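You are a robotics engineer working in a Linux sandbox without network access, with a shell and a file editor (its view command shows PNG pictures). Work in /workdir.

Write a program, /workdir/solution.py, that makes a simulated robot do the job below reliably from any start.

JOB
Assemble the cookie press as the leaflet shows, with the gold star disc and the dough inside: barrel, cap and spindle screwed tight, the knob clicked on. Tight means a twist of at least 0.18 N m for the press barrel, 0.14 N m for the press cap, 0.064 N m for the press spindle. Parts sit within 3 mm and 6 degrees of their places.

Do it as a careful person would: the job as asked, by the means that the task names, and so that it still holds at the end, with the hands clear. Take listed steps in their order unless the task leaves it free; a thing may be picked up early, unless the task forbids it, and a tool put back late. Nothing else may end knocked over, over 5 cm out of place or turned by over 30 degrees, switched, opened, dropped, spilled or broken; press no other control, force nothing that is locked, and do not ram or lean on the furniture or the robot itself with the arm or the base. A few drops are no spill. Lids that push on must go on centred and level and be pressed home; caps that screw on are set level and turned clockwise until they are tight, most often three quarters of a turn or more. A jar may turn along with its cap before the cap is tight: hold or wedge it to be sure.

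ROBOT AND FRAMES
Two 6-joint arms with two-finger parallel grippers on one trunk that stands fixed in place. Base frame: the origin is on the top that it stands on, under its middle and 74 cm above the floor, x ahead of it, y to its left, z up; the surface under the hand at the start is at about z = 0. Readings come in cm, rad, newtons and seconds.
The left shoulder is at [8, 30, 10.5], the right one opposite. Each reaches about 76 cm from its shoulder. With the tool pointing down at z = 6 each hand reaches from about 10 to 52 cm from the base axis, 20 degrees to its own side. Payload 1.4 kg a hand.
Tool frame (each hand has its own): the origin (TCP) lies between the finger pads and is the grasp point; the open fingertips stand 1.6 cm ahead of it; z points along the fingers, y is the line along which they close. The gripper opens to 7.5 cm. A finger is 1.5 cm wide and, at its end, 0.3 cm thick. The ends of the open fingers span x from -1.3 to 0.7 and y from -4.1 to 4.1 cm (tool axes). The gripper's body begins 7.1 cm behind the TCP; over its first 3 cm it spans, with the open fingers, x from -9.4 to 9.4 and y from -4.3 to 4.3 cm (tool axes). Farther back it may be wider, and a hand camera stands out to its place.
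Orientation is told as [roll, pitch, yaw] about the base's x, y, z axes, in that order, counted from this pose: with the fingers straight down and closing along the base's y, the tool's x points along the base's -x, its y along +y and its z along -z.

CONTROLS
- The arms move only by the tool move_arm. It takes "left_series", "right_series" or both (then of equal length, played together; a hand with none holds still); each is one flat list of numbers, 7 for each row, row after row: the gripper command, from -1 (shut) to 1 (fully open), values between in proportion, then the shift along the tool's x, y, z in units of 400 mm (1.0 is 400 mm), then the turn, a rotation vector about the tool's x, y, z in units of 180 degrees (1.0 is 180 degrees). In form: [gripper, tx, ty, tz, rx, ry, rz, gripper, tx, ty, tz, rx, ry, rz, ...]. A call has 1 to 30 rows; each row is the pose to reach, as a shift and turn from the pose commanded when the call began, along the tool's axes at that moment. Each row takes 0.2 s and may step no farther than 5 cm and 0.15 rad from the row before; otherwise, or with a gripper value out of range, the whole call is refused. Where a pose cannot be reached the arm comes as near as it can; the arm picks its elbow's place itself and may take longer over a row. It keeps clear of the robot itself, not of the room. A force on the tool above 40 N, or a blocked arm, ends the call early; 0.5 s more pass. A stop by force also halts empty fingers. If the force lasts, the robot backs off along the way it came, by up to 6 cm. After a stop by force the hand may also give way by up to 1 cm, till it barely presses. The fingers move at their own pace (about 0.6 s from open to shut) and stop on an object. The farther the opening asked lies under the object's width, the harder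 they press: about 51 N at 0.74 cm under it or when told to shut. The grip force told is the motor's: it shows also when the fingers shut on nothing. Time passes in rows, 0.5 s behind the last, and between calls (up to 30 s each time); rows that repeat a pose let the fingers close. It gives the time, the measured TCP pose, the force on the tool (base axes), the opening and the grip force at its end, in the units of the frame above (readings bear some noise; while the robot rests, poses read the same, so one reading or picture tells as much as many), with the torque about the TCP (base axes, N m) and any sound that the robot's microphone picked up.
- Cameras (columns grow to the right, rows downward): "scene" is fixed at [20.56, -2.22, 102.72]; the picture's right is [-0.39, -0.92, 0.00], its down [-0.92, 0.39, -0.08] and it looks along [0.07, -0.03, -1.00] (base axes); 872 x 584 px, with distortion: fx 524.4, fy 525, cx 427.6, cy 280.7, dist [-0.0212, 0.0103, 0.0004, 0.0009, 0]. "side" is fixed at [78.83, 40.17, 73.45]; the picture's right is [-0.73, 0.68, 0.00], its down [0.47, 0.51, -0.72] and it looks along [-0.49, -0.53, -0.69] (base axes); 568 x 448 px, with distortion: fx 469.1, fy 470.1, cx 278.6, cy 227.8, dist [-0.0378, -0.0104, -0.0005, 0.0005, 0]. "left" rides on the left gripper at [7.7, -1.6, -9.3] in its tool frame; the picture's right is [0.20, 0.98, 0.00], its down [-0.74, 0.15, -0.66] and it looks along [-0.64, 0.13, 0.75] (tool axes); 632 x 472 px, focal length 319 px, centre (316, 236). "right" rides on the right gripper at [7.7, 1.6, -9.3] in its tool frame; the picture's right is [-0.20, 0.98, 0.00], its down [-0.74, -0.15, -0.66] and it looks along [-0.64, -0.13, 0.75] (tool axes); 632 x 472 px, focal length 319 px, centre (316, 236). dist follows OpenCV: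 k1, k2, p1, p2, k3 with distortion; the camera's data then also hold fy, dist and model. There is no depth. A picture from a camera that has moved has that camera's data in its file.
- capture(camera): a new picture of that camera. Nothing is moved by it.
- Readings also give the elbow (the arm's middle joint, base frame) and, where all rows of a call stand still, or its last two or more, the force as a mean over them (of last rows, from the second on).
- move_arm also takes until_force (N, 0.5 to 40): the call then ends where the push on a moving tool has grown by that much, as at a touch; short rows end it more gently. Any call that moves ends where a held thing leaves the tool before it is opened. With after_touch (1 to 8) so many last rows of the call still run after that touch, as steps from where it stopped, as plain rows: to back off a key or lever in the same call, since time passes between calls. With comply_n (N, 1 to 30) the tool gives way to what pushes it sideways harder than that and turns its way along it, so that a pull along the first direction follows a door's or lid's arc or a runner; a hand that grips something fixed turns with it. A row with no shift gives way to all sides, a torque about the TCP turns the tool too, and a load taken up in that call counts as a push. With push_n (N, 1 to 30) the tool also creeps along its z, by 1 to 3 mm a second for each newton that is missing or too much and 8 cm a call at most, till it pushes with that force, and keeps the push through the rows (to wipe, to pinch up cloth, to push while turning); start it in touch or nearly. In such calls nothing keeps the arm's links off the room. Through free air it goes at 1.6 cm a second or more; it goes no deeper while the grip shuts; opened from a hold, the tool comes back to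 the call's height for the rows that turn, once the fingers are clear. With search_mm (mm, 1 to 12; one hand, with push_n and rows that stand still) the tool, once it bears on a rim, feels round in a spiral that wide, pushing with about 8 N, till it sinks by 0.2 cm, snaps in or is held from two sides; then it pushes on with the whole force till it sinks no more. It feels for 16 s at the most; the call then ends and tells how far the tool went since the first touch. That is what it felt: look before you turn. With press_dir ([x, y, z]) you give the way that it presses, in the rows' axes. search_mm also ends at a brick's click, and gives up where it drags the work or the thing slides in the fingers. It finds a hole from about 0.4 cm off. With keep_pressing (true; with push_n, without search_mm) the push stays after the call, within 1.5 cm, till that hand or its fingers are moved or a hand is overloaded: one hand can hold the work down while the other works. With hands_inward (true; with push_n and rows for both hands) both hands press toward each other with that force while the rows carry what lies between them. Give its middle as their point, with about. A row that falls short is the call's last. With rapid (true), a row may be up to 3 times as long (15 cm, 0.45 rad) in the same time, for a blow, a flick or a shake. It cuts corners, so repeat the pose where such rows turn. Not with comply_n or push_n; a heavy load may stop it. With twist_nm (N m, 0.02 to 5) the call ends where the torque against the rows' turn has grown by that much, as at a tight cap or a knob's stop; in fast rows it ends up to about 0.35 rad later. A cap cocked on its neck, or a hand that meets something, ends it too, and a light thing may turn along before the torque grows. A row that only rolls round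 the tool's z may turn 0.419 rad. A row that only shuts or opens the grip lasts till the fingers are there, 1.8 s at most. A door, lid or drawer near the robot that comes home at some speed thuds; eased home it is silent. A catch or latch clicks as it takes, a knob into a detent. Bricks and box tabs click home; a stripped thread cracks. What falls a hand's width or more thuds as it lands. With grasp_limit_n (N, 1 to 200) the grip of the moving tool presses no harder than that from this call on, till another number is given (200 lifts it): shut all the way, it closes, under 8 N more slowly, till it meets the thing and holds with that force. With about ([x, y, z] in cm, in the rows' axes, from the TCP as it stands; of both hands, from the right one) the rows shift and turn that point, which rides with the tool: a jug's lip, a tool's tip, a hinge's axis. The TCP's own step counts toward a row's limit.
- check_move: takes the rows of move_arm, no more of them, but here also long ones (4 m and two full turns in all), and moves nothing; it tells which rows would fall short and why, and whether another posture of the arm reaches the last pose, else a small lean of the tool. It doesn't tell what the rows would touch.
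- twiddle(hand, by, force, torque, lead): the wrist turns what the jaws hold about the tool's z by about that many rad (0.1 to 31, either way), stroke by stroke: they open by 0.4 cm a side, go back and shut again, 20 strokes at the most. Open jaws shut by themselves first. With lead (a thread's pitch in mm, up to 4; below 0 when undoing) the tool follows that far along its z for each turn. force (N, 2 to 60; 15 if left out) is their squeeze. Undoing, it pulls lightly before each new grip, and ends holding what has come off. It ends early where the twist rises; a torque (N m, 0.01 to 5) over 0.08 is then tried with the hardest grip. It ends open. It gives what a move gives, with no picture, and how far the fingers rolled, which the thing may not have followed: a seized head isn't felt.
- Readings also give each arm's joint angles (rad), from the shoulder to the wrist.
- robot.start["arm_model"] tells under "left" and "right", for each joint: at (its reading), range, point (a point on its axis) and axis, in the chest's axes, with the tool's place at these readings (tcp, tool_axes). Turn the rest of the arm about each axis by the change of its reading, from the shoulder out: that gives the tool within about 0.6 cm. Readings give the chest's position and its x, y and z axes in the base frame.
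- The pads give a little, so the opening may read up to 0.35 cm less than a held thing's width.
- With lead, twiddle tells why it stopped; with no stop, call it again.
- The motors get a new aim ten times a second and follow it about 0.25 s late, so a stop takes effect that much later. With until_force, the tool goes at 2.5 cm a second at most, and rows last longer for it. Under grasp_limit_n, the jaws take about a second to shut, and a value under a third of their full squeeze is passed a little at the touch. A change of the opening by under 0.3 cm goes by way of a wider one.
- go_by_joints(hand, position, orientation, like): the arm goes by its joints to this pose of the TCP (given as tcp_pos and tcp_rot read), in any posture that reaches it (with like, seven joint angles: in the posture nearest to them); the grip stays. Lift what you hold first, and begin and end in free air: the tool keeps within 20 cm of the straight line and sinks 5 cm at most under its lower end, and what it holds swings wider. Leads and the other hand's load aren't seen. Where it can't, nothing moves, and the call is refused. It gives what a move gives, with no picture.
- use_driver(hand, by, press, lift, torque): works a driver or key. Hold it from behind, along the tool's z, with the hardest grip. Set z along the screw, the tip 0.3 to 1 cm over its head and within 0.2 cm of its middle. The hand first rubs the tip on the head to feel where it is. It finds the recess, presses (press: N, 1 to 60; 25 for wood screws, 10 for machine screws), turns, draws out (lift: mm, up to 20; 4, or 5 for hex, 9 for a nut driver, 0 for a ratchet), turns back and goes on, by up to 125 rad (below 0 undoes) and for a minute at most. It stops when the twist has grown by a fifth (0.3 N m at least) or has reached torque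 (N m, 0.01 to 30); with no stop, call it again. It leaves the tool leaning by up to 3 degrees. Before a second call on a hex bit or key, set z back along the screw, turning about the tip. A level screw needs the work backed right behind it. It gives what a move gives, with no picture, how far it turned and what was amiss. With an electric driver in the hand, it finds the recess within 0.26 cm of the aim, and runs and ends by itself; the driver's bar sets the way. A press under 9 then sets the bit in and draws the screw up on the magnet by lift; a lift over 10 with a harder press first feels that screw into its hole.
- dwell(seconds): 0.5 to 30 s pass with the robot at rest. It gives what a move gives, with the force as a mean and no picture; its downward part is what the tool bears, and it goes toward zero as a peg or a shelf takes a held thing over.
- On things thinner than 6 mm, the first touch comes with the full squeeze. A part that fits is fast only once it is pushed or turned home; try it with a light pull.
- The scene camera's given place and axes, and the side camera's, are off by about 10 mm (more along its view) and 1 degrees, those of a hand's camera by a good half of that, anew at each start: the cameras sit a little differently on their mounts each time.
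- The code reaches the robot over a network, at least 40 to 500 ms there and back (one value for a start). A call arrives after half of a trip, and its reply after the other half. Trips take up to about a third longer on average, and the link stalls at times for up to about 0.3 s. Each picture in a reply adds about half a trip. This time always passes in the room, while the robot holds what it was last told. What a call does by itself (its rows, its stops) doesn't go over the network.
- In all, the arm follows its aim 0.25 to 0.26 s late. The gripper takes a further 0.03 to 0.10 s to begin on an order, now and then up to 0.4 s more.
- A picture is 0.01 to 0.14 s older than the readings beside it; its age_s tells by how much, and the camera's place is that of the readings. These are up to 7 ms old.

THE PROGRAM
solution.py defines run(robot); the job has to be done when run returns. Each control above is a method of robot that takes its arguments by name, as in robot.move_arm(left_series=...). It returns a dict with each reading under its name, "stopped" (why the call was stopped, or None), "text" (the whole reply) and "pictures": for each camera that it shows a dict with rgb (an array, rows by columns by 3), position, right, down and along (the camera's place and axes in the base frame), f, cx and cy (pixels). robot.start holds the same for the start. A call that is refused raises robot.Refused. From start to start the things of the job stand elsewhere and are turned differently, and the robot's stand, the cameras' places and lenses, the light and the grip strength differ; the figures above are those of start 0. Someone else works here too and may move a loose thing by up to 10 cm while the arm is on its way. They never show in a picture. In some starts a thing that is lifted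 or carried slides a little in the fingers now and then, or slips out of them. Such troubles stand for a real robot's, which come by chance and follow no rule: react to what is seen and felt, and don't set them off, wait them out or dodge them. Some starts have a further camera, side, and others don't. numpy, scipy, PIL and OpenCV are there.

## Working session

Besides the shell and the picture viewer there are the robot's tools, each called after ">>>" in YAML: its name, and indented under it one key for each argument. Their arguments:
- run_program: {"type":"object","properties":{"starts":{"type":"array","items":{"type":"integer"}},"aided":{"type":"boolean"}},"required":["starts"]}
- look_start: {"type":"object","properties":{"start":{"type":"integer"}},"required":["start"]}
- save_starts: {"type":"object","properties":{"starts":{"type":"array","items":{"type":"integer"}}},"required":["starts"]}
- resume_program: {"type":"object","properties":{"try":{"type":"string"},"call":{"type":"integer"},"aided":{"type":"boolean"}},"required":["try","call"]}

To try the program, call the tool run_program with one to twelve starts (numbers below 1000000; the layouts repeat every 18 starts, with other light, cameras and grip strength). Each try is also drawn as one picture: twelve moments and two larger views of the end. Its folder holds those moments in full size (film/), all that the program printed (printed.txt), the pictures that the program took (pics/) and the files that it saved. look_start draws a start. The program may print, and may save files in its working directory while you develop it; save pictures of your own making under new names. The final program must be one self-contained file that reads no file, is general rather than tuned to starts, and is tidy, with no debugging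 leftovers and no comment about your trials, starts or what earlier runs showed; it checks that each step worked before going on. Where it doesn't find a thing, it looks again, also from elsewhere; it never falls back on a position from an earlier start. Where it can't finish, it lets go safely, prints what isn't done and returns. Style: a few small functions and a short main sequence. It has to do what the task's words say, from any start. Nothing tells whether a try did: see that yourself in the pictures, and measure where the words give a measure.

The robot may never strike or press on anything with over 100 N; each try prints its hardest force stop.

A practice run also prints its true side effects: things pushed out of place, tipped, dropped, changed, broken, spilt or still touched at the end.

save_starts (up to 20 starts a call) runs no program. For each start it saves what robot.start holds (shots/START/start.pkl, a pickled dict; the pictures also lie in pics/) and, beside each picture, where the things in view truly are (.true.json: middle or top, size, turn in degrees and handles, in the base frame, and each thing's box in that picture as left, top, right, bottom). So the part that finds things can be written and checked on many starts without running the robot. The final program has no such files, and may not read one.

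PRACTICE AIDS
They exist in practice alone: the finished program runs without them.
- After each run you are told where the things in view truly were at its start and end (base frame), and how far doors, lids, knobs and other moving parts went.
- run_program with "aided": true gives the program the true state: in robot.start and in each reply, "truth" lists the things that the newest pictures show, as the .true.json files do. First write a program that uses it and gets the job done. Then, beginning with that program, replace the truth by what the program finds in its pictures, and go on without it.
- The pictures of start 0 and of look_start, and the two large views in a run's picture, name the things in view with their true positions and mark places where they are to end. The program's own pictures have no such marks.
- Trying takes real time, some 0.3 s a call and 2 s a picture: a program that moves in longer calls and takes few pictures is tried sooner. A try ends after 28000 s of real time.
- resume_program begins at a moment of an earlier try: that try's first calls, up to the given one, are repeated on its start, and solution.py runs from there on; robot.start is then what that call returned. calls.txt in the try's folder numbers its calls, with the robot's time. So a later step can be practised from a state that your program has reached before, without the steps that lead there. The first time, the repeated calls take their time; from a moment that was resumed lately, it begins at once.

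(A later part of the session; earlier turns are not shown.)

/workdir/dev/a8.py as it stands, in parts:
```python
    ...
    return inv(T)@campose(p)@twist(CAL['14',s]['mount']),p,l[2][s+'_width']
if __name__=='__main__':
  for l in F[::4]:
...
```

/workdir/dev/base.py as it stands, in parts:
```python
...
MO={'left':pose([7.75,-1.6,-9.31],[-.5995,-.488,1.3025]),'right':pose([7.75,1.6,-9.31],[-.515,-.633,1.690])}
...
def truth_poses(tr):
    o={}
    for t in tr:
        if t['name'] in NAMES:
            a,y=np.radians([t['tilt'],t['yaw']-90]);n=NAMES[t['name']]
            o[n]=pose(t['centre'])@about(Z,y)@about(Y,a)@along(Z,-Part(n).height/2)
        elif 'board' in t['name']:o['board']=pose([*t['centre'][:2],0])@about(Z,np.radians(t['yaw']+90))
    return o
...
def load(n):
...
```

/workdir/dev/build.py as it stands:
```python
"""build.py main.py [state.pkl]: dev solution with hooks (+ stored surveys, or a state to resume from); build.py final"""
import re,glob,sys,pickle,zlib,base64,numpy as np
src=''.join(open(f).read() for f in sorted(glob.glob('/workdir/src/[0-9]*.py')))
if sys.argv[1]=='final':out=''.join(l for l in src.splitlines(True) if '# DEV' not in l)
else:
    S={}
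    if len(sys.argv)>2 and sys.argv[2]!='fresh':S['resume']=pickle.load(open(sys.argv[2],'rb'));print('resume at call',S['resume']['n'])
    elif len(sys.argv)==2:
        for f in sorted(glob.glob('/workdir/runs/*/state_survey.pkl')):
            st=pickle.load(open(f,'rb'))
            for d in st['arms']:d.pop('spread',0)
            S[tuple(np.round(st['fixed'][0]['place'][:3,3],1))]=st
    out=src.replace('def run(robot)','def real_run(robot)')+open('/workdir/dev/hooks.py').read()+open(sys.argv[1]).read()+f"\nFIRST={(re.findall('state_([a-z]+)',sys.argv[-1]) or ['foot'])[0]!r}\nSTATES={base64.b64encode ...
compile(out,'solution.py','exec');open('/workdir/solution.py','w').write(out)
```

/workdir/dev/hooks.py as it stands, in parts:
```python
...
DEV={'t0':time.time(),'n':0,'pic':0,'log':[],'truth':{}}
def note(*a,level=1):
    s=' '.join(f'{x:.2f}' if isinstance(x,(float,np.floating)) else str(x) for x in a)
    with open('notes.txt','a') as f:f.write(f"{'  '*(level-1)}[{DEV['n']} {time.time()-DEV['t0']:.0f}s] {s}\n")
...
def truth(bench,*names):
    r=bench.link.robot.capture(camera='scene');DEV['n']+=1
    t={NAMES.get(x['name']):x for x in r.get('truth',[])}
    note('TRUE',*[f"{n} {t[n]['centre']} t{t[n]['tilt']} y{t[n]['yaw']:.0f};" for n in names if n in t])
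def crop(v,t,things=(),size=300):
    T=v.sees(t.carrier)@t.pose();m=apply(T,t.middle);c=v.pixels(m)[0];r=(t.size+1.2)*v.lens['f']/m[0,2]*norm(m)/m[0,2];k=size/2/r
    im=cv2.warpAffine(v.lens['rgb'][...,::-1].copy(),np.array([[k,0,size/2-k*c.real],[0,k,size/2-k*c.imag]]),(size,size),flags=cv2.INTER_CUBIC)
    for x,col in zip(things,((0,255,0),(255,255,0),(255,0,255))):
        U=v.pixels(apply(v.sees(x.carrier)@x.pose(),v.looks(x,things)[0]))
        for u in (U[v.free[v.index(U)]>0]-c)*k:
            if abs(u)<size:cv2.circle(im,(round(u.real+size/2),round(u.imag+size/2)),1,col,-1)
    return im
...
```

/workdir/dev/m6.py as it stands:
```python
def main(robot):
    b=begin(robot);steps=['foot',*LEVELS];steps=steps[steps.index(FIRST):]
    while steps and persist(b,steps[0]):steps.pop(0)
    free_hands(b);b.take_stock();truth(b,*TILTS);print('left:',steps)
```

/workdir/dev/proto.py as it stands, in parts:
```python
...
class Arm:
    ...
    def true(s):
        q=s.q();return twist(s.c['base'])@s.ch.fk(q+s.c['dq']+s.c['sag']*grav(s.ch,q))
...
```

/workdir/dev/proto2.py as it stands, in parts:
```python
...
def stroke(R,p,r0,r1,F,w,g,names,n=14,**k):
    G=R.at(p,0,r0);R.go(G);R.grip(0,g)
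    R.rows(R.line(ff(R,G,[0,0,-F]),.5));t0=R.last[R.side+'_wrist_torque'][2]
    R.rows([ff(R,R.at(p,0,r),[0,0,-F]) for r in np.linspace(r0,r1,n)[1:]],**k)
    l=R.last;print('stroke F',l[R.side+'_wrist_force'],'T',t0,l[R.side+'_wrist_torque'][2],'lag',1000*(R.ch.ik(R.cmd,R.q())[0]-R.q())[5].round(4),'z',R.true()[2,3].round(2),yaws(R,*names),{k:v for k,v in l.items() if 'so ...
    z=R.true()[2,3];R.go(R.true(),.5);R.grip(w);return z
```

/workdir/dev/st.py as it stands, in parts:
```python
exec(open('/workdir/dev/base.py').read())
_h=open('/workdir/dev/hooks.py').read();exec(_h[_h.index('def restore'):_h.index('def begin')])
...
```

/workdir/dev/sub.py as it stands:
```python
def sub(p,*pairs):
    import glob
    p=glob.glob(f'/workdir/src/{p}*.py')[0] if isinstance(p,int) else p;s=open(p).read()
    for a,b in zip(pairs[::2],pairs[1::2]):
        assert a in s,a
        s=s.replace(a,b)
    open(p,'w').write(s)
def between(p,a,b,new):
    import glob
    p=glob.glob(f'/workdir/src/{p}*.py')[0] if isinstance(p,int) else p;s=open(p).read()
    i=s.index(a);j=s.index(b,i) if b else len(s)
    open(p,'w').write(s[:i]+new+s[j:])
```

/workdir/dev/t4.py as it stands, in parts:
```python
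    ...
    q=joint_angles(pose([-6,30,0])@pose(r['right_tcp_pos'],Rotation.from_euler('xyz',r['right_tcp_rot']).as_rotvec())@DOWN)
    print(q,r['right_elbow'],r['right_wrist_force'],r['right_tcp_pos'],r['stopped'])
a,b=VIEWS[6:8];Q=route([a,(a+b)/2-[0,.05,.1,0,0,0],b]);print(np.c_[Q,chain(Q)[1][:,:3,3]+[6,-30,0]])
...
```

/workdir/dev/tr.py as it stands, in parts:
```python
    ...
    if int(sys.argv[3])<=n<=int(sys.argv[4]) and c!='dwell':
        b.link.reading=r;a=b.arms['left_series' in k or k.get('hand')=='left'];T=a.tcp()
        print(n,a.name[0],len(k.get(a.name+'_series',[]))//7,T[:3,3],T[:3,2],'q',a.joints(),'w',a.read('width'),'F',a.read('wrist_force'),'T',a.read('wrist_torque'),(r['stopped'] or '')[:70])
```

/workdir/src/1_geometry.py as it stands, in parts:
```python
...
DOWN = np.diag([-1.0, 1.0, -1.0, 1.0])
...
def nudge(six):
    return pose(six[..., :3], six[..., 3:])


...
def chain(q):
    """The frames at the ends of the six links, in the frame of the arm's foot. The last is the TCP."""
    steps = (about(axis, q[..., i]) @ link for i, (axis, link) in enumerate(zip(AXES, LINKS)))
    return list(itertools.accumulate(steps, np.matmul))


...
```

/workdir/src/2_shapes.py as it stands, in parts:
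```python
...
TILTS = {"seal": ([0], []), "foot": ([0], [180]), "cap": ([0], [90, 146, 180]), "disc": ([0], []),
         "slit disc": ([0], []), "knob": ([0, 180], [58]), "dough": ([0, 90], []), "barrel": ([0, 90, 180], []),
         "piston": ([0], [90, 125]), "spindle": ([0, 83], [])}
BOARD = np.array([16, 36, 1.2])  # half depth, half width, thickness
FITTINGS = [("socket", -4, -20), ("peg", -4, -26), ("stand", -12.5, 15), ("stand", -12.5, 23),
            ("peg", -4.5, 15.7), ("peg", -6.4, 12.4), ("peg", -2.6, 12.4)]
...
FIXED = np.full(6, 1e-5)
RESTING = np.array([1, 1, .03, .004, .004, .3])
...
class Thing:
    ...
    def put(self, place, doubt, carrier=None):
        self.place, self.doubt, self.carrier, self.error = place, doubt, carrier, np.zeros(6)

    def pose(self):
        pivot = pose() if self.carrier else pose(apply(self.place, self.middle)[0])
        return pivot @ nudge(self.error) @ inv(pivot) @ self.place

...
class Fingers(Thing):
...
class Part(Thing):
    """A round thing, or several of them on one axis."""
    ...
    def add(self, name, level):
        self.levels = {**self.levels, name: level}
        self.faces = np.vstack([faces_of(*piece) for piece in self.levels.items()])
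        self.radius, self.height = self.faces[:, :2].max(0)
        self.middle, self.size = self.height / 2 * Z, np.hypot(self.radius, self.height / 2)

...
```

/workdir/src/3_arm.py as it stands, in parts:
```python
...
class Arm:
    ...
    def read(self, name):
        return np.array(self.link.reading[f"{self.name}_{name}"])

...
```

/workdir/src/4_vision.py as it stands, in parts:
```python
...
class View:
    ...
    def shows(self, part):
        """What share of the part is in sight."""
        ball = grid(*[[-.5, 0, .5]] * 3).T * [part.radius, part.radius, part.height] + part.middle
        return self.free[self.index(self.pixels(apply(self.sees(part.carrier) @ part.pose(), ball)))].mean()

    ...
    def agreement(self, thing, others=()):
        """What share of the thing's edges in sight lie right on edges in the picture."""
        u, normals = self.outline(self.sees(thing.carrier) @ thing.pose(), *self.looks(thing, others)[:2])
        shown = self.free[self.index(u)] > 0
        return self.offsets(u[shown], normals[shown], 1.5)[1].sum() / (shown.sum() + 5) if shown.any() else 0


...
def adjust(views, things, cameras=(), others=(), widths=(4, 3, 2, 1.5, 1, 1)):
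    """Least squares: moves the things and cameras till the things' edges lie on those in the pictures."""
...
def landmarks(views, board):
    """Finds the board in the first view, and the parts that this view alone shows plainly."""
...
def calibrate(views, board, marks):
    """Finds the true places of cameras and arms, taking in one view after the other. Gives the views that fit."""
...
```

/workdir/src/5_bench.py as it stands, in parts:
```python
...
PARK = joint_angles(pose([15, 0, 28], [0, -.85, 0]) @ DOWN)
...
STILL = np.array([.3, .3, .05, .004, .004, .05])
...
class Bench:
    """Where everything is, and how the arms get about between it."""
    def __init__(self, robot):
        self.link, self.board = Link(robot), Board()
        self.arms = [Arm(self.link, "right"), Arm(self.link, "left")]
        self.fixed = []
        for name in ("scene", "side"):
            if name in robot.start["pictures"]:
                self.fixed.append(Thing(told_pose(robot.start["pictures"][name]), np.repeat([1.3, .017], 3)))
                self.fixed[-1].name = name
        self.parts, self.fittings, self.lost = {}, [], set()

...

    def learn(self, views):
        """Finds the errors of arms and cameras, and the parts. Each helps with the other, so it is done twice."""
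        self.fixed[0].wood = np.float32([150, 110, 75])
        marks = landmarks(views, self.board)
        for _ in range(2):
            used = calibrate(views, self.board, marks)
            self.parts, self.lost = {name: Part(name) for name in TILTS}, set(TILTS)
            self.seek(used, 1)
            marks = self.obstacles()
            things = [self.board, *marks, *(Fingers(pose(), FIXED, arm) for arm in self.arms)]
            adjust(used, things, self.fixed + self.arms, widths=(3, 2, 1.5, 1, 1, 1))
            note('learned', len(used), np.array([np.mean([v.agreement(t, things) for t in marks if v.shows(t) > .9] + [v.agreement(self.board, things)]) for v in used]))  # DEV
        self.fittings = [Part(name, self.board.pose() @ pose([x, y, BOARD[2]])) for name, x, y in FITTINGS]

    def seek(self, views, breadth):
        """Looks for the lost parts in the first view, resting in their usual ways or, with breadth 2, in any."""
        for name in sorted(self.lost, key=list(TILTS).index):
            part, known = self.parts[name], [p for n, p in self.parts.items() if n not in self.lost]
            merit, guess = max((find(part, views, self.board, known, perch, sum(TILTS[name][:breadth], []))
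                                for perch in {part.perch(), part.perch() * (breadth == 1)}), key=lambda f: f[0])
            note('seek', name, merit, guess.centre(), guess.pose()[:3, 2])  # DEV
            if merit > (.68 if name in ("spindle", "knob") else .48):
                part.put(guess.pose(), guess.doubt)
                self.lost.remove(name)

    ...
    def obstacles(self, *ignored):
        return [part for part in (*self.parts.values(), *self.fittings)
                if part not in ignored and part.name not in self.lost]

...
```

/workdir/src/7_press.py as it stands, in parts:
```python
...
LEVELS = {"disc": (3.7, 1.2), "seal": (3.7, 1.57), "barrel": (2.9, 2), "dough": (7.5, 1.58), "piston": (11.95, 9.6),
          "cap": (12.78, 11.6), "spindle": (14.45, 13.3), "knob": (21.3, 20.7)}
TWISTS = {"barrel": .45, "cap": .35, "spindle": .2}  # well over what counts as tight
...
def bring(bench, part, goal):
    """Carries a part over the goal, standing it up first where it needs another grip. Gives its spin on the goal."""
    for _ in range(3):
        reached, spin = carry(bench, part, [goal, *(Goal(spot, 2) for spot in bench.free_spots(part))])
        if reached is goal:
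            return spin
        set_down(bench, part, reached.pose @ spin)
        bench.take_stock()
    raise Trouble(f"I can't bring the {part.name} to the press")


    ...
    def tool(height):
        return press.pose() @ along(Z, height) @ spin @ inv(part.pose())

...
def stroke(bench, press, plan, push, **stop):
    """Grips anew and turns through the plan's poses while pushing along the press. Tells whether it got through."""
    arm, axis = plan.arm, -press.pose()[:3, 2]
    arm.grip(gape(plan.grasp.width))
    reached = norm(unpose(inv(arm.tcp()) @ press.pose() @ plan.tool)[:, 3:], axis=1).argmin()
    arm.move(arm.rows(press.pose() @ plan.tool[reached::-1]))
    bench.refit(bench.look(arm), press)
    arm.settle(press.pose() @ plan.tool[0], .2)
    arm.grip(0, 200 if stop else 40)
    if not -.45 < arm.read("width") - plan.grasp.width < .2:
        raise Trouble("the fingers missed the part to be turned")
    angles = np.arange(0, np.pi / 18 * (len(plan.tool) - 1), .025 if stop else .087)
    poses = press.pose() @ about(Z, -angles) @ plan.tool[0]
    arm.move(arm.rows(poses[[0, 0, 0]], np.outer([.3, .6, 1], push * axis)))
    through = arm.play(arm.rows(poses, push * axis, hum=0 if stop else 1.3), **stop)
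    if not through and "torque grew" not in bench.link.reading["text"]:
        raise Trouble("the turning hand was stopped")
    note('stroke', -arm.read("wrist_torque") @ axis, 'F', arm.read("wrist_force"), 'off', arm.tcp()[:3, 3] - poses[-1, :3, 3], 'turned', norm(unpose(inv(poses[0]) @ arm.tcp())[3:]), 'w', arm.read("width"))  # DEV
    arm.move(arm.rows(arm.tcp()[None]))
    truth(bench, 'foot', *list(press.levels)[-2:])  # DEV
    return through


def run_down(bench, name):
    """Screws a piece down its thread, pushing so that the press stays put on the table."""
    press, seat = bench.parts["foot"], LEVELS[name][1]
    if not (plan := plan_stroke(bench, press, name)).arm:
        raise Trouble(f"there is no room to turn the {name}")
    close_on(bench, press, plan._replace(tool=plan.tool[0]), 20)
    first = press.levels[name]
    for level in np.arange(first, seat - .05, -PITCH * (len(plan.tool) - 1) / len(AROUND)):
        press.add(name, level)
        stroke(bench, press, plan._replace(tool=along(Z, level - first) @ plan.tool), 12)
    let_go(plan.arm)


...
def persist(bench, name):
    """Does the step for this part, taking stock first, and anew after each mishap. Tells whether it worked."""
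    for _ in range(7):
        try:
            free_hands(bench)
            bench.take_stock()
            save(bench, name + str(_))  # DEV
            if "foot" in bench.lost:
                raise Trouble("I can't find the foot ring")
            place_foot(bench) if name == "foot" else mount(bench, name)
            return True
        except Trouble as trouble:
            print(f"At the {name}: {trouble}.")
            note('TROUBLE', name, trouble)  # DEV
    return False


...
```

```bash
cd /workdir && grep -v "^  " runs/031_start18/notes.txt | cut -c1-230 | head -170
```

```text
[448 10s] SAVED cap0
[448 12s] plan cap goal 0 of 7 1.93
[448 12s] close_on cap right 1.93 lean 15.00 h 2.50 [ 46.18 -13.35   2.71]
[452 23s] fits [0.55 1.16 0.54 1.16 0.53 1.16]
[452 23s] refit 1.16 cap [-0.04  0.15  0.04] ax [-0. -0. -0.]
[457 49s]  width 2.22 miss [-0.19  0.05 -0.17] bias [ 0.08 -0.25  4.26  4.17 -0.58 -1.32]
[460 56s] fits [0.49 1.18 0.48 1.18 0.47 1.18]
[460 56s] refit 1.18 cap [ 0.   -0.01 -0.11] ax [ 0.01  0.   -0.  ]
[465 75s] fits [0.62 1.11]
[465 75s] refit 1.11 cap [-0.01  0.01 -0.03] ax [ 0.   -0.01 -0.  ] foot [ 0.04  0.23 -0.06] ax [-0.01 -0.   -0.  ]
[465 75s] measure [ 0.29 13.96  0.03]
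[466 78s] TRUE foot [16.0, -5.8, 1.7] t0 y67; cap [16.0, -6.1, 15.4] t2 y38;
[472 105s] fits [0.64 1.16]
[472 105s] refit 1.16 cap [ 0.01 -0.   -0.02] ax [ 0.  0. -0.] foot [ 0.06 -0.02 -0.06] ax [-0.01 -0.   -0.  ]
[472 105s] measure [ 0.15 13.38  0.  ]
[473 107s] TRUE foot [16.0, -5.8, 1.7] t0 y67; cap [15.8, -5.7, 14.8] t1 y38;
[478 123s] fits [0.65 1.19]
[478 123s] refit 1.19 cap [-0.01  0.    0.01] ax [-0.  0.  0.] foot [ 0.02  0.02 -0.06] ax [-0.01 -0.   -0.  ]
[478 123s] measure [ 0.08 13.4   0.  ]
[479 125s] TRUE foot [16.0, -5.8, 1.7] t0 y67; cap [15.9, -5.9, 14.8] t0 y39;
[484 140s] fits [0.63 1.23]
[484 140s] refit 1.23 cap [-0.01  0.01 -0.02] ax [ 0.01 -0.   -0.  ] foot [-0.03 -0.04 -0.08] ax [-0.01 -0.   -0.  ]
[484 140s] measure [ 0.02 12.8   0.01]
[485 143s] TRUE foot [15.9, -5.8, 1.7] t0 y67; cap [15.9, -5.8, 14.2] t0 y39;
[490 150s] fits [0.66 1.13]
[490 150s] refit 1.13 cap [-0.18 -0.16  0.02] ax [-0.    0.01 -0.  ] foot [-0.14 -0.28 -0.08] ax [-0.01  0.   -0.  ]
[490 150s] measure [ 0.03 12.8   0.  ]
[491 152s] TRUE foot [15.9, -5.8, 1.7] t0 y67; cap [15.9, -5.8, 14.2] t0 y39;
[500 169s] SAVED cap_on
[500 170s] close_on foot right -12.50 lean 20.00 h 1 [14.66 -5.81  7.82]
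[505 185s] fits [0.56 1.21 0.57 1.21 0.56 1.21]
[505 185s] refit 1.21 foot [-0.05  0.35 -0.02] ax [ 0.01 -0.01  0.  ]
[510 203s]  width 5.81 miss [-0.01 -0.05 -0.04] bias [ 1.59 -3.39 -0.57 -1.11  1.    0.06]
[514 208s] fits [0.56 1.12 0.55 1.11 0.54 1.12]
[514 208s] refit 1.12 foot [0.02 0.01 0.02] ax [ 0. -0. -0.]
[519 239s] stroke 0.08 F [ 0.4 -0.8  9.9] off [ 0.01 -0.03 -0.26] turned 2.42 w 5.79
[521 243s] TRUE foot [16.0, -5.8, 1.7] t0 y67; cap [16.0, -5.8, 14.1] t0 y-101;
[526 254s] fits [0.59 1.12 0.58 1.12 0.57 1.12]
[526 254s] refit 1.12 foot [ 0.05 -0.03 -0.01] ax [ 0. -0. -0.]
[531 285s] stroke 0.06 F [0.5 0.  9.8] off [-0.18 -0.09 -0.24] turned 2.42 w 5.76
[533 290s] TRUE foot [16.0, -5.7, 1.7] t0 y67; cap [16.0, -5.7, 14.0] t0 y120;
[538 303s] fits [0.58 1.13 0.57 1.13 0.56 1.12]
[538 303s] refit 1.13 foot [-0.    0.01  0.  ] ax [-0.  0.  0.]
[543 337s] stroke 0.09 F [ 0.6 -1.3  8.8] off [-0.13 -0.04 -0.28] turned 2.42 w 5.77
[545 342s] TRUE foot [16.0, -5.7, 1.7] t0 y66; cap [16.0, -5.7, 13.9] t0 y-19;
[550 356s] fits [0.57 1.13 0.56 1.13 0.55 1.12]
[550 356s] refit 1.13 foot [-0.07  0.03  0.01] ax [-0. -0. -0.]
[555 390s] stroke 0.05 F [ 1.7 -0.3  7.4] off [-0.08 -0.04 -0.33] turned 2.43 w 5.84
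[557 394s] TRUE foot [16.0, -5.7, 1.7] t0 y65; cap [16.0, -5.7, 13.8] t0 y-158;
[562 407s] fits [0.56 1.09 0.55 1.09 0.54 1.09]
[562 407s] refit 1.09 foot [ 0.04 -0.04  0.01] ax [0. 0. 0.]
[567 446s] stroke 0.04 F [-0.5  0.7 11.8] off [-0.18  0.   -0.16] turned 2.42 w 5.78
[569 450s] TRUE foot [16.0, -5.7, 1.7] t0 y65; cap [16.0, -5.8, 13.6] t0 y63;
[574 461s] fits [0.55 1.08 0.54 1.08 0.53 1.08]
[574 461s] refit 1.08 foot [0.05 0.02 0.  ] ax [-0.  0.  0.]
[579 494s] stroke 0.05 F [ 0.8 -0.9  9.3] off [-0.16 -0.07 -0.33] turned 2.42 w 5.77
[581 499s] TRUE foot [16.0, -5.7, 1.7] t0 y64; cap [16.0, -5.8, 13.5] t0 y-77;
[586 513s] fits [0.56 1.07 0.55 1.07 0.54 1.07]
[586 513s] refit 1.07 foot [-0.08  0.   -0.  ] ax [ 0. -0. -0.]
[591 545s] stroke 0.09 F [ 0.6 -1.4 10.8] off [-0.18 -0.07 -0.12] turned 2.42 w 5.76
[593 551s] TRUE foot [16.0, -5.7, 1.7] t0 y64; cap [16.0, -5.7, 13.4] t0 y144;
[598 562s] fits [0.57 1.07 0.56 1.07 0.55 1.07]
[598 562s] refit 1.07 foot [ 0.03 -0.01 -0.01] ax [-0. -0. -0.]
[603 597s] stroke 0.11 F [-0.8 -1.5  8.9] off [-0.63 -0.45 -0.29] turned 2.42 w 5.76
[605 603s] TRUE foot [15.4, -6.2, 1.7] t0 y24; cap [15.4, -6.1, 13.3] t0 y7;
[610 618s] fits [0.14 0.47 0.57 1.12 0.55 1.12]
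[610 618s] refit 1.12 foot [-0.51 -0.43  0.03] ax [-0.  0.  0.]
[615 657s] stroke 0.07 F [ 0.1 -0.2  9.9] off [-0.48 -0.25 -0.19] turned 2.42 w 5.83
[617 662s] TRUE foot [15.2, -6.4, 1.7] t0 y-112; cap [15.2, -6.3, 13.3] t0 y-131;
[622 673s] fits [0.38 0.93 0.51 1.04 0.5  1.04]
[622 673s] refit 1.04 foot [-0.28 -0.14  0.08] ax [-0.  0. -0.]
[627 705s] stroke 0.08 F [-0.4 -2.2  8.4] off [-0.6  -0.57 -0.16] turned 2.41 w 5.78
[629 710s] TRUE foot [14.6, -6.9, 1.7] t1 y112; cap [14.7, -6.8, 13.4] t1 y92;
[634 723s] fits [0.13 0.44 0.48 0.99 0.47 0.98]
[634 723s] refit 0.99 foot [-0.52 -0.56  0.08] ax [-0.  0. -0.]
[639 760s] stroke 0.08 F [-0.5 -0.4 11.8] off [-0.35 -0.24 -0.05] turned 2.41 w 5.78
[641 766s] TRUE foot [14.2, -7.2, 1.7] t0 y-24; cap [14.2, -7.1, 13.3] t0 y-47;
[647 779s] fits [0.34 0.66 0.5  1.03 0.57 1.08]
[647 779s] refit 1.08 cap [-0.49 -0.25  0.14] ax [0. 0. 0.] foot [-0.51 -0.36 -0.07] ax [-0.01  0.01 -0.  ]
[647 779s] measure [ 0.03 11.91  0.01]
[648 783s] TRUE foot [14.2, -7.2, 1.7] t0 y-24; cap [14.2, -7.2, 13.3] t0 y-47;
[648 783s] TROUBLE cap the cap is not all the way down
[657 804s] SAVED cap1
[663 814s] SAVED cap_on
[663 814s] close_on foot right -8.00 lean -0.00 h 1 [12.91 -6.99  7.45]
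[667 823s] fits [0.64 1.24]
[667 823s] refit 1.24 foot [ 0.07  0.14 -0.09] ax [-0.   -0.01 -0.  ]
[670 832s]  width 5.78 miss [-0.03 -0.02  0.01] bias [ 1.24 -1.98 -0.69  0.5  -0.43  1.71]
[674 838s] fits [0.6  1.23 0.59 1.23 0.58 1.23]
[674 838s] refit 1.23 foot [ 0.03 -0.01 -0.01] ax [-0. -0. -0.]
[678 861s] stroke 0.10 F [-0.8  2.   9.3] off [-0.6  -0.35 -0.12] turned 1.18 w 5.78
[680 866s] TRUE foot [13.5, -7.5, 1.7] t0 y-92; cap [13.5, -7.4, 13.3] t0 y-114;
[684 878s] fits [0.15 0.56 0.56 1.17 0.55 1.17]
[684 878s] refit 1.17 foot [-0.75 -0.33  0.03] ax [-0. -0. -0.]
[688 902s] stroke 0.09 F [-2.6  1.7  6.8] off [-0.79 -0.58 -0.2 ] turned 1.19 w 5.8
[690 907s] TRUE foot [12.4, -8.0, 1.7] t0 y-158; cap [12.5, -8.0, 13.3] t0 y179;
[694 920s] fits [0.12 0.45 0.23 0.79 0.54 1.21]
[694 920s] refit 1.21 foot [-0.97 -0.64  0.06] ax [-0.  0.  0.]
[698 945s] stroke 0.10 F [-1.6  0.3  9.9] off [-0.76 -0.56 -0.12] turned 1.19 w 5.79
[700 950s] TRUE foot [11.6, -8.7, 1.7] t0 y136; cap [11.6, -8.6, 13.3] t0 y113;
[704 961s] fits [0.13 0.49 0.54 1.22 0.53 1.22]
[704 961s] refit 1.22 foot [-0.86 -0.57  0.05] ax [-0.  0.  0.]
[708 989s] stroke 0.13 F [-1.2  0.1 10.8] off [-0.63 -0.56 -0.01] turned 1.19 w 5.8
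[710 994s] TRUE foot [10.9, -9.2, 1.7] t0 y70; cap [10.9, -9.2, 13.3] t0 y46;
[714 1004s] fits [0.14 0.56 0.53 1.17 0.51 1.18]
[714 1004s] refit 1.17 foot [-0.73 -0.5   0.06] ax [0. 0. 0.]
[718 1029s] stroke 0.11 F [-1.2  0.2  9.4] off [-0.68 -0.5  -0.06] turned 1.18 w 5.79
[720 1033s] TRUE foot [10.0, -9.7, 1.7] t0 y3; cap [10.0, -9.6, 13.3] t0 y-21;
[724 1041s] fits [0.13 0.5  0.49 1.15 0.5  1.16]
[724 1041s] refit 1.16 foot [-0.86 -0.47  0.04] ax [0. 0. 0.]
[728 1066s] stroke 0.12 F [-1.2 -0.1  9.6] off [-0.79 -0.47 -0.1 ] turned 1.19 w 5.8
[730 1072s] TRUE foot [9.1, -10.1, 1.7] t0 y-65; cap [9.0, -10.1, 13.3] t0 y-88;
[734 1086s] fits [0.12 0.45 0.51 1.17 0.5  1.17]
[734 1086s] refit 1.17 foot [-0.91 -0.61  0.03] ax [-0.  0.  0.]
[738 1113s] stroke 0.07 F [-2.3  1.   9.5] off [-0.74 -0.6  -0.16] turned 1.18 w 5.79
[740 1118s] TRUE foot [8.2, -10.8, 1.7] t0 y-130; cap [8.2, -10.8, 13.3] t0 y-153;
[747 1136s] fits [0.18 0.39 0.26 0.63 0.48 1.  ]
[747 1136s] refit 1.00 cap [-0.82 -0.5  -0.17] ax [0.01 0.01 0.  ] foot [-0.95 -0.61  0.03] ax [-0.01  0.01 -0.  ]
[747 1136s] measure [ 0.15 11.56  0.01]
[748 1139s] TRUE foot [8.2, -10.8, 1.7] t0 y-130; cap [8.2, -10.8, 13.3] t0 y-153;
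[758 1162s] SAVED cap_down
[758 1162s] TROUBLE cap there is no room for both hands at the press
[765 1173s] SAVED cap2
[771 1182s] SAVED cap_down
[771 1182s] TROUBLE cap there is no room for both hands at the press
[778 1194s] SAVED cap3
[784 1204s] SAVED cap_down
[784 1205s] TROUBLE cap there is no room for both hands at the press
[791 1216s] SAVED cap4
[797 1225s] SAVED cap_down
[797 1226s] TROUBLE cap there is no room for both hands at the press
[804 1237s] SAVED cap5
[810 1245s] SAVED cap_down
[810 1246s] TROUBLE cap there is no room for both hands at the press
[817 1257s] SAVED cap6
[823 1266s] SAVED cap_down
[823 1267s] TROUBLE cap there is no room for both hands at the press
[830 1280s] TRUE foot [8.2, -10.8, 1.7] t0 y-130; cap [8.2, -10.8, 13.3] t0 y-153; slit disc [30.5, 21.2, 2.8] t0 y-90; knob [32.6, -3.3, 2.6] t0 y131; barrel [8.2, -10.8, 7.5] t0 y-107; piston [8.2, -10.8, 11.1] t0 y62; spindle [
```

View /workdir/runs/031_start18/film.png

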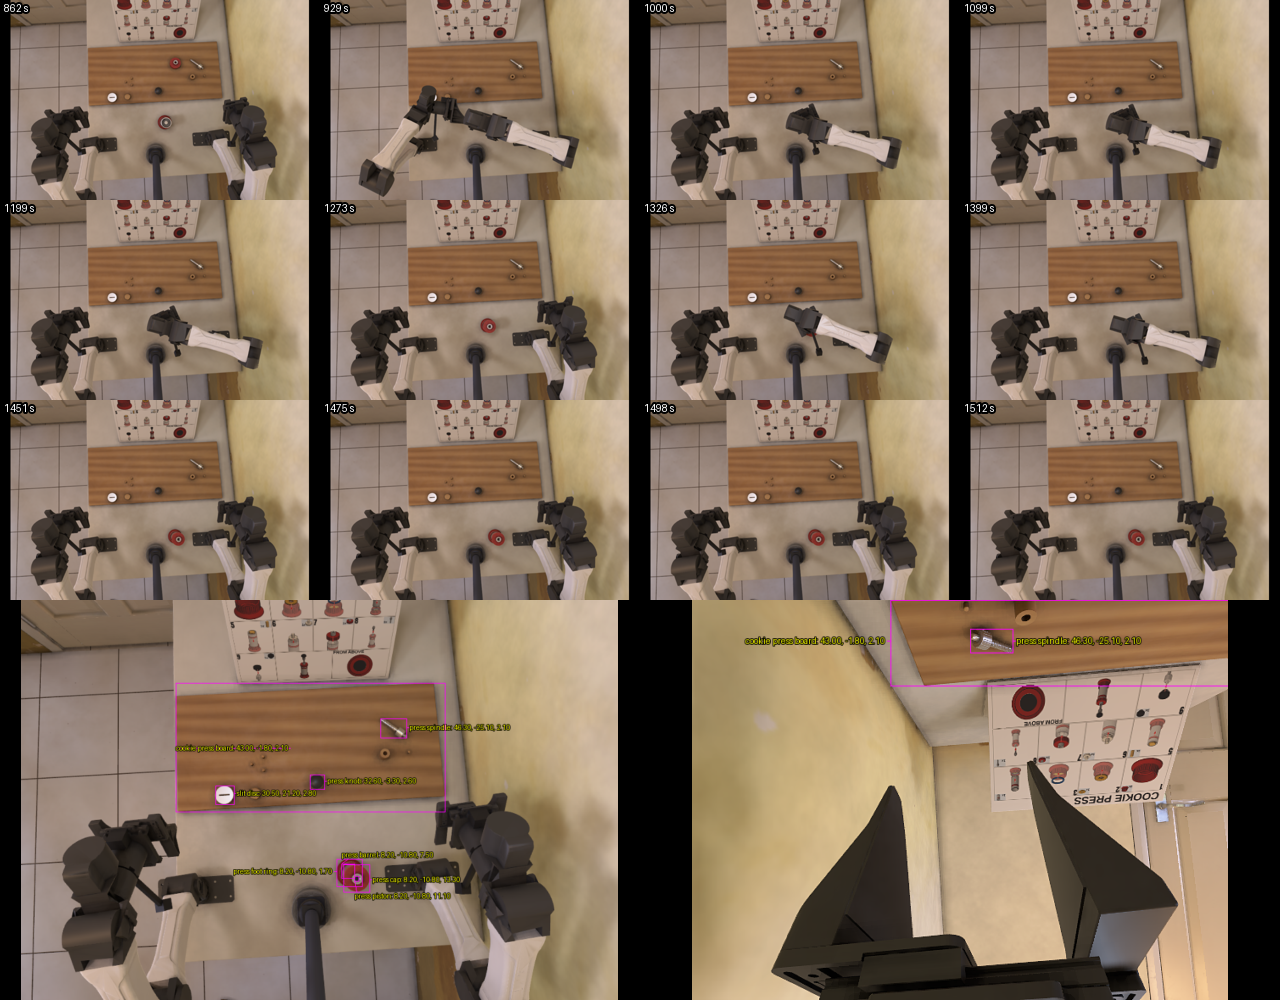

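```bash
cd /workdir && tail -8 /tmp/t11.txt; cat > /tmp/e.py <<'E'
exec(open('/workdir/dev/sub.py').read())
sub(7,'"cap": (12.78, 11.6), "spindle": (14.45, 13.3), "knob": (21.3, 20.7)}','"cap": (12.78, 11.85), "spindle": (14.7, 12.7), "knob": (21.5, 20.9)}',
'''plan.tool), 12)
''','''plan.tool), 12)
        if name == 'spindle' and stalled(press):break  # DEV
''',
'''        run_down(bench, name)
''','''        run_down(bench, name)
        seat = LEVELS[name][1]  # DEV
''','for _ in range(7):\n        try','for _ in range(3):\n        try')
sub('/workdir/dev/hooks.py',"    note('TRUE',","    DEV['truth']=t;note('TRUE',",'def crop(','''def stalled(press):
    t=DEV['truth'];h=DEV.setdefault('hist',[])
    if 'spindle' not in t or 'foot' not in t:return False
    h.append(t['spindle']['yaw']-t['foot']['yaw'])
    if len(h)>2 and abs((h[-1]-h[-2]+180)%360-180)<15:
        s=t['spindle']['centre'][2]-4.25+.05;LEVELS['spindle']=(14.7,s);LEVELS['knob']=(s+8,s+7.4);note('STALLED',s);return True
def crop(''')
E
python3 /tmp/e.py; python3 dev/build.py dev/m6.py fresh; cat dev/base.py; cat dev/a14.py | head -40; python3 - <<'E'
import json,glob
for f in sorted(glob.glob('/workdir/shots/9/pics/*scene*.true.json')):
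    d=json.load(open(f))
    print(str(d)[:1500])
E
```

```text
25 106s views 18/18 agree 0.62 0.69 cam 0.14 0.38 ve 4.6 tcp [0.04 0.05] lost 
25 200s views 18/18 agree 0.62 0.69 cam 0.14 0.40 ve 4.6 tcp [0.04 0.04] lost 
26 106s views 18/18 agree 0.63 0.69 cam 0.25 0.38 ve 4.6 tcp [0.26 0.22] lost  cap m0.64 e0.14 t0
26 202s views 18/18 agree 0.63 0.69 cam 0.25 0.38 ve 4.6 tcp [0.26 0.21] lost  cap m0.64 e0.14 t0
28 103s views 18/18 agree 0.59 0.67 cam 0.14 0.38 ve 4.7 tcp [0.05 0.06] lost  piston m0.61 e0.19 t2
28 205s views 18/18 agree 0.59 0.67 cam 0.14 0.38 ve 4.7 tcp [0.05 0.06] lost  piston m0.62 e0.22 t2
31 102s views 18/18 agree 0.60 0.67 cam 0.17 0.30 ve 4.5 tcp [0.05 0.05] lost 
31 211s views 18/18 agree 0.60 0.68 cam 0.16 0.32 ve 4.5 tcp [0.06 0.05] lost 
import pickle,glob,time,sys
for _f in sorted(glob.glob('/workdir/src/[0-9]*.py')):exec(compile(open(_f).read(),_f,'exec'))
np.set_printoptions(precision=2,suppress=True,linewidth=220);cv2.setNumThreads(1)
MO={'left':pose([7.75,-1.6,-9.31],[-.5995,-.488,1.3025]),'right':pose([7.75,1.6,-9.31],[-.515,-.633,1.690])}
NAMES={'press foot ring':'foot','star disc':'disc','sealing ring':'seal','dough roll':'dough','press piston':'piston','press barrel':'barrel','press cap':'cap','press spindle':'spindle','press knob':'knob','slit disc':'slit disc'}
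def truth_poses(tr):
    o={}
    for t in tr:
        if t['name'] in NAMES:
            a,y=np.radians([t['tilt'],t['yaw']-90]);n=NAMES[t['name']]
            o[n]=pose(t['centre'])@about(Z,y)@about(Y,a)@along(Z,-Part(n).height/2)
        elif 'board' in t['name']:o['board']=pose([*t['centre'][:2],0])@about(Z,np.radians(t['yaw']+90))
    return o
class FakeRobot:
    def __init__(s,start):s.start=start
def load(n):
    st,L=pickle.load(open(f'/workdir/runs/020_start{n}/log.pkl','rb'));r=Link(FakeRobot(st));arms={s:Arm(r,s) for s in('right','left')};views=[];tr=[];cams=dict(arms)
    for c,reading,cap in L:
        p=cap['pictures'][c];tr+=cap['truth'];reading=dict(reading)
        if c in arms:
            arms[c].mount=MO[c];T=told_pose(p)@inv(MO[c])@DOWN;reading[c+'_tcp_pos']=T[:3,3];reading[c+'_tcp_rot']=Rotation.from_matrix(T[:3,:3]).as_euler('xyz')
        else:cams[c]=Thing(told_pose(p),np.array([1,1,1.5,.017,.017,.017]))
        r.reading=reading
        cams[c].wood=np.array([150,110,75],'f4')
        views.append(View(p,cams[c],list(arms.values())))
    return cams,views,truth_poses(tr)
def overlay(view,things,k=1):
    im=cv2.resize(view.lens['rgb'][...,::-1]*(.6+.4*view.free[...,None]),None,fx=k,fy=k,interpolation=cv2.INTER_CUBIC).clip(0,255).astype('u1')
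    for t in things:
        if isinstance(t,Fingers) and t.carrier is not view.camera:continue
        for u in view.pixels(apply(view.sees(t.carrier)@t.pose(),view.looks(t,things)[0])):
            if abs(u)<3000:cv2.circle(im,(int((u.real+.5)*k),int((u.imag+.5)*k)),int(k>1.5),(0,255,0),-1)
    return im
def sheet(ims,cols,scale=1,f='/workdir/v/m.png'):
    h=max(i.shape[0] for i in ims);w=max(i.shape[1] for i in ims);ims=[np.pad(i,((0,h-i.shape[0]),(0,w-i.shape[1]),(0,0))) for i in ims];ims+=[0*ims[0]]*(-len(ims)%cols)
    cv2.imwrite(f,cv2.resize(np.vstack([np.hstack(ims[i:i+cols]) for i in range(0,len(ims),cols)]),None,fx=scale,fy=scale,interpolation=cv2.INTER_AREA))
STARTS=[18,19,21,23,24,25,26,28,29,30,31,34]
def loadcal(n):
    cams,views,tp=load(n)
    for k,(e,w) in pickle.load(open(f'/workdir/dev/cal/cal{n}.pkl','rb'))[0].items():cams[k].error,cams[k].wood=e,w
    return cams,views,{k:board_at(T) if k=='board' else Part(k,T,RESTING*.05) for k,T in tp.items()}
def crop(v,t,things=(),size=260,dots=True):
    T=v.sees(t.carrier)@t.pose();m=apply(T,t.middle);c=v.pixels(m)[0];r=1.25*t.size*v.lens['f']/m[0,2]*norm(m)/m[0,2];k=size/2/r
    im=cv2.warpAffine(v.lens['rgb'][...,::-1].copy(),np.array([[k,0,size/2-k*c.real],[0,k,size/2-k*c.imag]]),(size,size),flags=cv2.INTER_CUBIC)
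    if dots:
        for x in {t,*things}:
            if isinstance(x,Part):
                for u in (v.pixels(apply(v.sees(x.carrier)@x.pose(),v.looks(x,things)[0]))-c)*k:
                    if abs(u)<size:cv2.circle(im,(round(u.real+size/2),round(u.imag+size/2)),1,(0,255,0),-1)
    return im
def board_at(T):
    b=Board();b.put(T,RESTING*.05);return b
def note(*a,**k):pass
def replay(run):
    """(n,control,args,reading,side,aims,q) for each call"""
    aim={};out=[]
    for n,c,k,r in pickle.load(open(f'/workdir/runs/{run}/log.pkl','rb')):
        l=Link(FakeRobot(r));side=k.get('hand') or next((s for s in('right','left') if s+'_series' in k),None);rows=None
        if side is None:side=out[-1][4] if out else 'right'
        a=Arm(l,side)
        if c=='go_by_joints':aim[side]=inv(a.foot)@pose(k['position'],Rotation.from_euler('xyz',k['orientation']).as_rotvec())@DOWN
        if c=='move_arm' and side in aim:
            T=aim[side]@nudge(np.reshape(k[side+'_series'],(-1,7))[:,1:]*np.repeat([40,np.pi],3));aim[side]=T[-1];rows=joint_angles(T)
        out.append((n,c,k,r,side,rows if rows is not None else joint_angles(aim[side])[None] if side in aim else a.joints()[None],a.joints()))
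        if r['stopped']:aim[side]=chain(a.joints())[-1]
    return out
exec(open('/workdir/dev/st.py').read())
def note(*a,**k):print(*a)
b=state('027_start18/state_dough');press=b.parts['foot']
for name in 'dough','piston','cap','spindle','knob':
    level=LEVELS[name][0];print(name);plan_fetch(b,b.parts[name],press.pose()@along(Z,level),press.height+1.2-level);press.add(name,LEVELS[name][1]);del b.parts[name]
{'time_s': 0.0, 'things': [{'name': 'press foot ring', 'centre': [33.5, -33.6, 2.9], 'size': [7.4, 7.4, 3.4], 'yaw': -163.0, 'tilt': 0, 'foot_top_z': [1.2, 4.6], 'box': [480, 155, 530, 207]}, {'name': 'star disc', 'centre': [29.8, 13.7, 2.8], 'size': [4.9, 4.9, 0.4], 'yaw': -90.0, 'tilt': 0, 'foot_top_z': [2.6, 3.0], 'box': [269, 423, 308, 463]}, {'name': 'sealing ring', 'centre': [37.8, 12.2, 2.8], 'size': [4.9, 4.9, 0.4], 'yaw': -90.0, 'tilt': 0, 'foot_top_z': [2.6, 3.0], 'box': [234, 373, 273, 411]}, {'name': 'dough roll', 'centre': [44.4, 11.8, 5.2], 'size': [3.7, 3.7, 8.0], 'yaw': -102.0, 'tilt': 0, 'foot_top_z': [1.2, 9.2], 'box': [194, 329, 237, 373]}, {'name': 'press piston', 'centre': [27.5, -12.3, 2.8], 'size': [4.2, 4.2, 3.1], 'yaw': -126.0, 'tilt': 0, 'foot_top_z': [1.2, 4.3], 'box': [423, 296, 455, 327]}, {'name': 'press barrel', 'centre': [48.3, -2.9, 6.7], 'size': [5.0, 5.0, 11.0], 'yaw': -46.0, 'tilt': 0, 'foot_top_z': [1.2, 12.2], 'box': [248, 215, 300, 282]}, {'name': 'press cap', 'centre': [45.2, -18.7, 2.7], 'size': [5.9, 5.9, 3.0], 'yaw': -106.0, 'tilt': 0, 'foot_top_z': [1.2, 4.2], 'box': [355, 179, 397, 222]}, {'name': 'press spindle', 'centre': [22.9, -31.1, 4.3], 'size': [2.3, 2.3, 8.5], 'yaw': 134.0, 'tilt': 0, 'foot_top_z': [0.0, 8.5], 'box': [547, 213, 568, 246]}, {'name': 'press knob', 'centre': [36.3, -14.2, 2.6], 'size': [3.8, 3.8, 2.8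], 'yaw': -22.0, 'tilt': 0, 'foot_top_z': [1.2, 4.0], 'box': [387, 244, 414, 273]}, {'name': 'slit disc', 'centr
```

```bash
cd /workdir && cat > /tmp/e.py <<'E'
exec(open('/workdir/dev/sub.py').read())
between(5,'    def learn(self','    def seek(','''    def learn(self, views):
        """Finds the errors of arms and cameras, and the parts."""
        self.fixed[0].wood = np.float32([150, 110, 75])
        views = calibrate(views, self.board, landmarks(views, self.board))
        self.seek(views, 1)
        things = [self.board, *self.obstacles(), *(Fingers(pose(), FIXED, arm) for arm in self.arms)]
        adjust(views, things, self.fixed + self.arms, widths=(3, 2, 1.5, 1, 1, 1))
        note('learned', len(views), np.array([np.mean([v.agreement(t, things) for t in self.obstacles() if v.shows(t) > .9] + [v.agreement(self.board, things)]) for v in views]))  # DEV
        self.fittings = [Part(name, self.board.pose() @ pose([x, y, BOARD[2]])) for name, x, y in FITTINGS]

''')
sub(5,'self.parts, self.fittings, self.lost = {}, [], set()','self.parts, self.lost, self.fittings = {name: Part(name) for name in TILTS}, set(TILTS), []')
E
python3 /tmp/e.py; python3 dev/build.py dev/m6.py fresh
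cat > dev/reh.py <<'E'
"""kinematic rehearsal: reh.py layouts..."""
exec(open('/workdir/dev/base.py').read())
import json,traceback
OUT=[]
def note(*a,**k):
    if a[0] in('TROUBLE',):OUT.append('!! '+str(a[2]))
def truth(*a):pass
def save(*a):pass
def stalled(*a):return False
class Fake:
    class Refused(Exception):pass
    def __init__(s):
        s.T={n:chain(PARK)[-1] for n in('left','right')};s.w={'left':7.5,'right':7.5};s.thing={'left':0,'right':0};s.start=s.r()
    def r(s,**k):
        o={'pictures':{},'stopped':None,'text':'click',**k}
        for n,T in s.T.items():
            T=pose([6,30 if n=='left' else -30,0])@T@DOWN
            o.update({n+'_tcp_pos':T[:3,3],n+'_tcp_rot':Rotation.from_matrix(T[:3,:3]).as_euler('xyz'),n+'_width':s.w[n],n+'_wrist_force':np.zeros(3),n+'_wrist_torque':np.zeros(3)})
        return o
    def dwell(s,**k):return s.r()
    def go_by_joints(s,**k):return s.r()
    def move_arm(s,twist_nm=None,**k):
        n='left' if 'left_series' in k else 'right';row=np.reshape(k[n+'_series'],(-1,7))[-1]
        s.T[n]=s.T[n]@nudge(row[1:]*np.repeat([40,np.pi],3));o=(row[0]+1)*3.75;s.w[n]=o if o>.01 else s.thing[n]
        return s.r(stopped='x',text='torque grew') if twist_nm else s.r()
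class V:doubt=np.ones(6);shows=lambda s,p:0
Bench.look=lambda s,*c:[V(),V()]
Bench.refit=lambda s,*a,**k:1
_close=close_on
def close_on(bench,part,plan,force):
    bench.link.robot.thing[plan.arm.name]=plan.grasp.width-.1
    OUT.append(f"{'H' if part.carrier else ''}{plan.arm.name[0]}{np.degrees(np.arctan2(-plan.tool[2,0],-plan.tool[2,2])):.0f}/{plan.cost:.1f}");_close(bench,part,plan,force)
def bench_of(n):
    b=Bench(Fake())
    for a in b.arms:a.mount=MO[a.name];a.bias*=0
    tp=truth_poses([t for f in glob.glob(f'/workdir/shots/{n}/pics/*.true.json') for t in json.load(open(f))['things']])
    b.board.put(tp.pop('board'),STILL);b.parts={k:Part(k,T,RESTING) for k,T in tp.items()};b.lost=set()
    b.fittings=[Part(name,b.board.pose()@pose([x,y,BOARD[2]])) for name,x,y in FITTINGS]
    return b
if __name__=='__main__':
  for n in map(int,sys.argv[1:]):
    b=bench_of(n);t=time.time();OUT.clear()
    for name in ['foot',*LEVELS]:
        OUT.append('|'+name[:4])
        try:ok=name in b.parts and persist(b,name)
        except Exception:OUT.append(traceback.format_exc()[-400:]);break
        if name=='foot':OUT.append(str(b.parts['foot'].pose()[:2,3].round()))
        elif not ok:
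            b.parts.pop(name,0);b.parts['foot'].add(name,LEVELS[name][1])
            for a in b.arms:a.held=None
    print('L',n,f'{time.time()-t:.0f}s',*OUT,flush=True)
E
(timeout 3000 python3 dev/reh.py 0 1 2 3 4 5 6 7 8 9 10 11 12 13 14 15 16 17 > /tmp/reh.txt 2>&1 &) ; sleep 150; cat /tmp/reh.txt
```

```text
L 0 35s |foot r-0/0.5 [18. -3.] |disc l-0/2.1 |seal l-0/2.4 |barr l25/0.5 r-0/-24.0 r20/0.0 l80/3.5 |doug r25/1.8 |pist r15/1.5 |cap r15/2.0 r-0/-24.0 r20/0.0 l75/3.4 |spin r-50/2.9 r30/-6.2 r20/0.0 l70/3.0 |knob l35/1.4
L 1 38s |foot r-0/0.6 [ 27. -11.] |disc r-0/2.6 |seal l-0/2.8 |barr l25/0.6 r-0/-25.0 r10/0.0 l80/3.0 |doug r25/1.8 |pist r15/1.6 |cap r-30/2.6 r10/-14.8 r10/0.0 l80/3.2 |spin r-95/3.1 Hl35/2.1 r30/-6.2 r30/0.0 l70/2.7 |knob l50/1.7
L 2 27s |foot r-0/0.6 [33. -3.] |disc l-0/2.2 |seal l-0/2.4 |barr l25/0.5 r10/-13.8 r10/0.0 l80/3.1 |doug r25/1.8 |pist r25/1.7 |cap r-30/2.9 r20/-11.5 r20/0.0 l80/3.2 |spin r80/2.6 r40/-7.0 r30/0.0 l70/2.6 |knob r35/1.5
At the disc: the right arm has no clear way.
At the disc: the right arm has no clear way.
At the disc: the right arm has no clear way.
At the seal: the right arm has no clear way.
At the seal: the right arm has no clear way.
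At the seal: the right arm has no clear way.
L 3 46s |foot r-0/0.5 [ 20. -13.] |disc l-0/2.5 !! the right arm has no clear way !! the right arm has no clear way !! the right arm has no clear way |seal l-0/2.6 !! the right arm has no clear way !! the right arm has no clear way !! the right arm has no clear way |barr r-95/3.3 Hl50/1.5 r-0/-25.0 r-0/0.0 l80/3.3 |doug r25/1.9 |pist r15/1.5 |cap r15/3.2 r-0/-23.0 r10/0.0 l80/3.6 |spin l95/4.2 l30/-2.2 l30/0.0 r70/3.7 |knob l35/1.6
```

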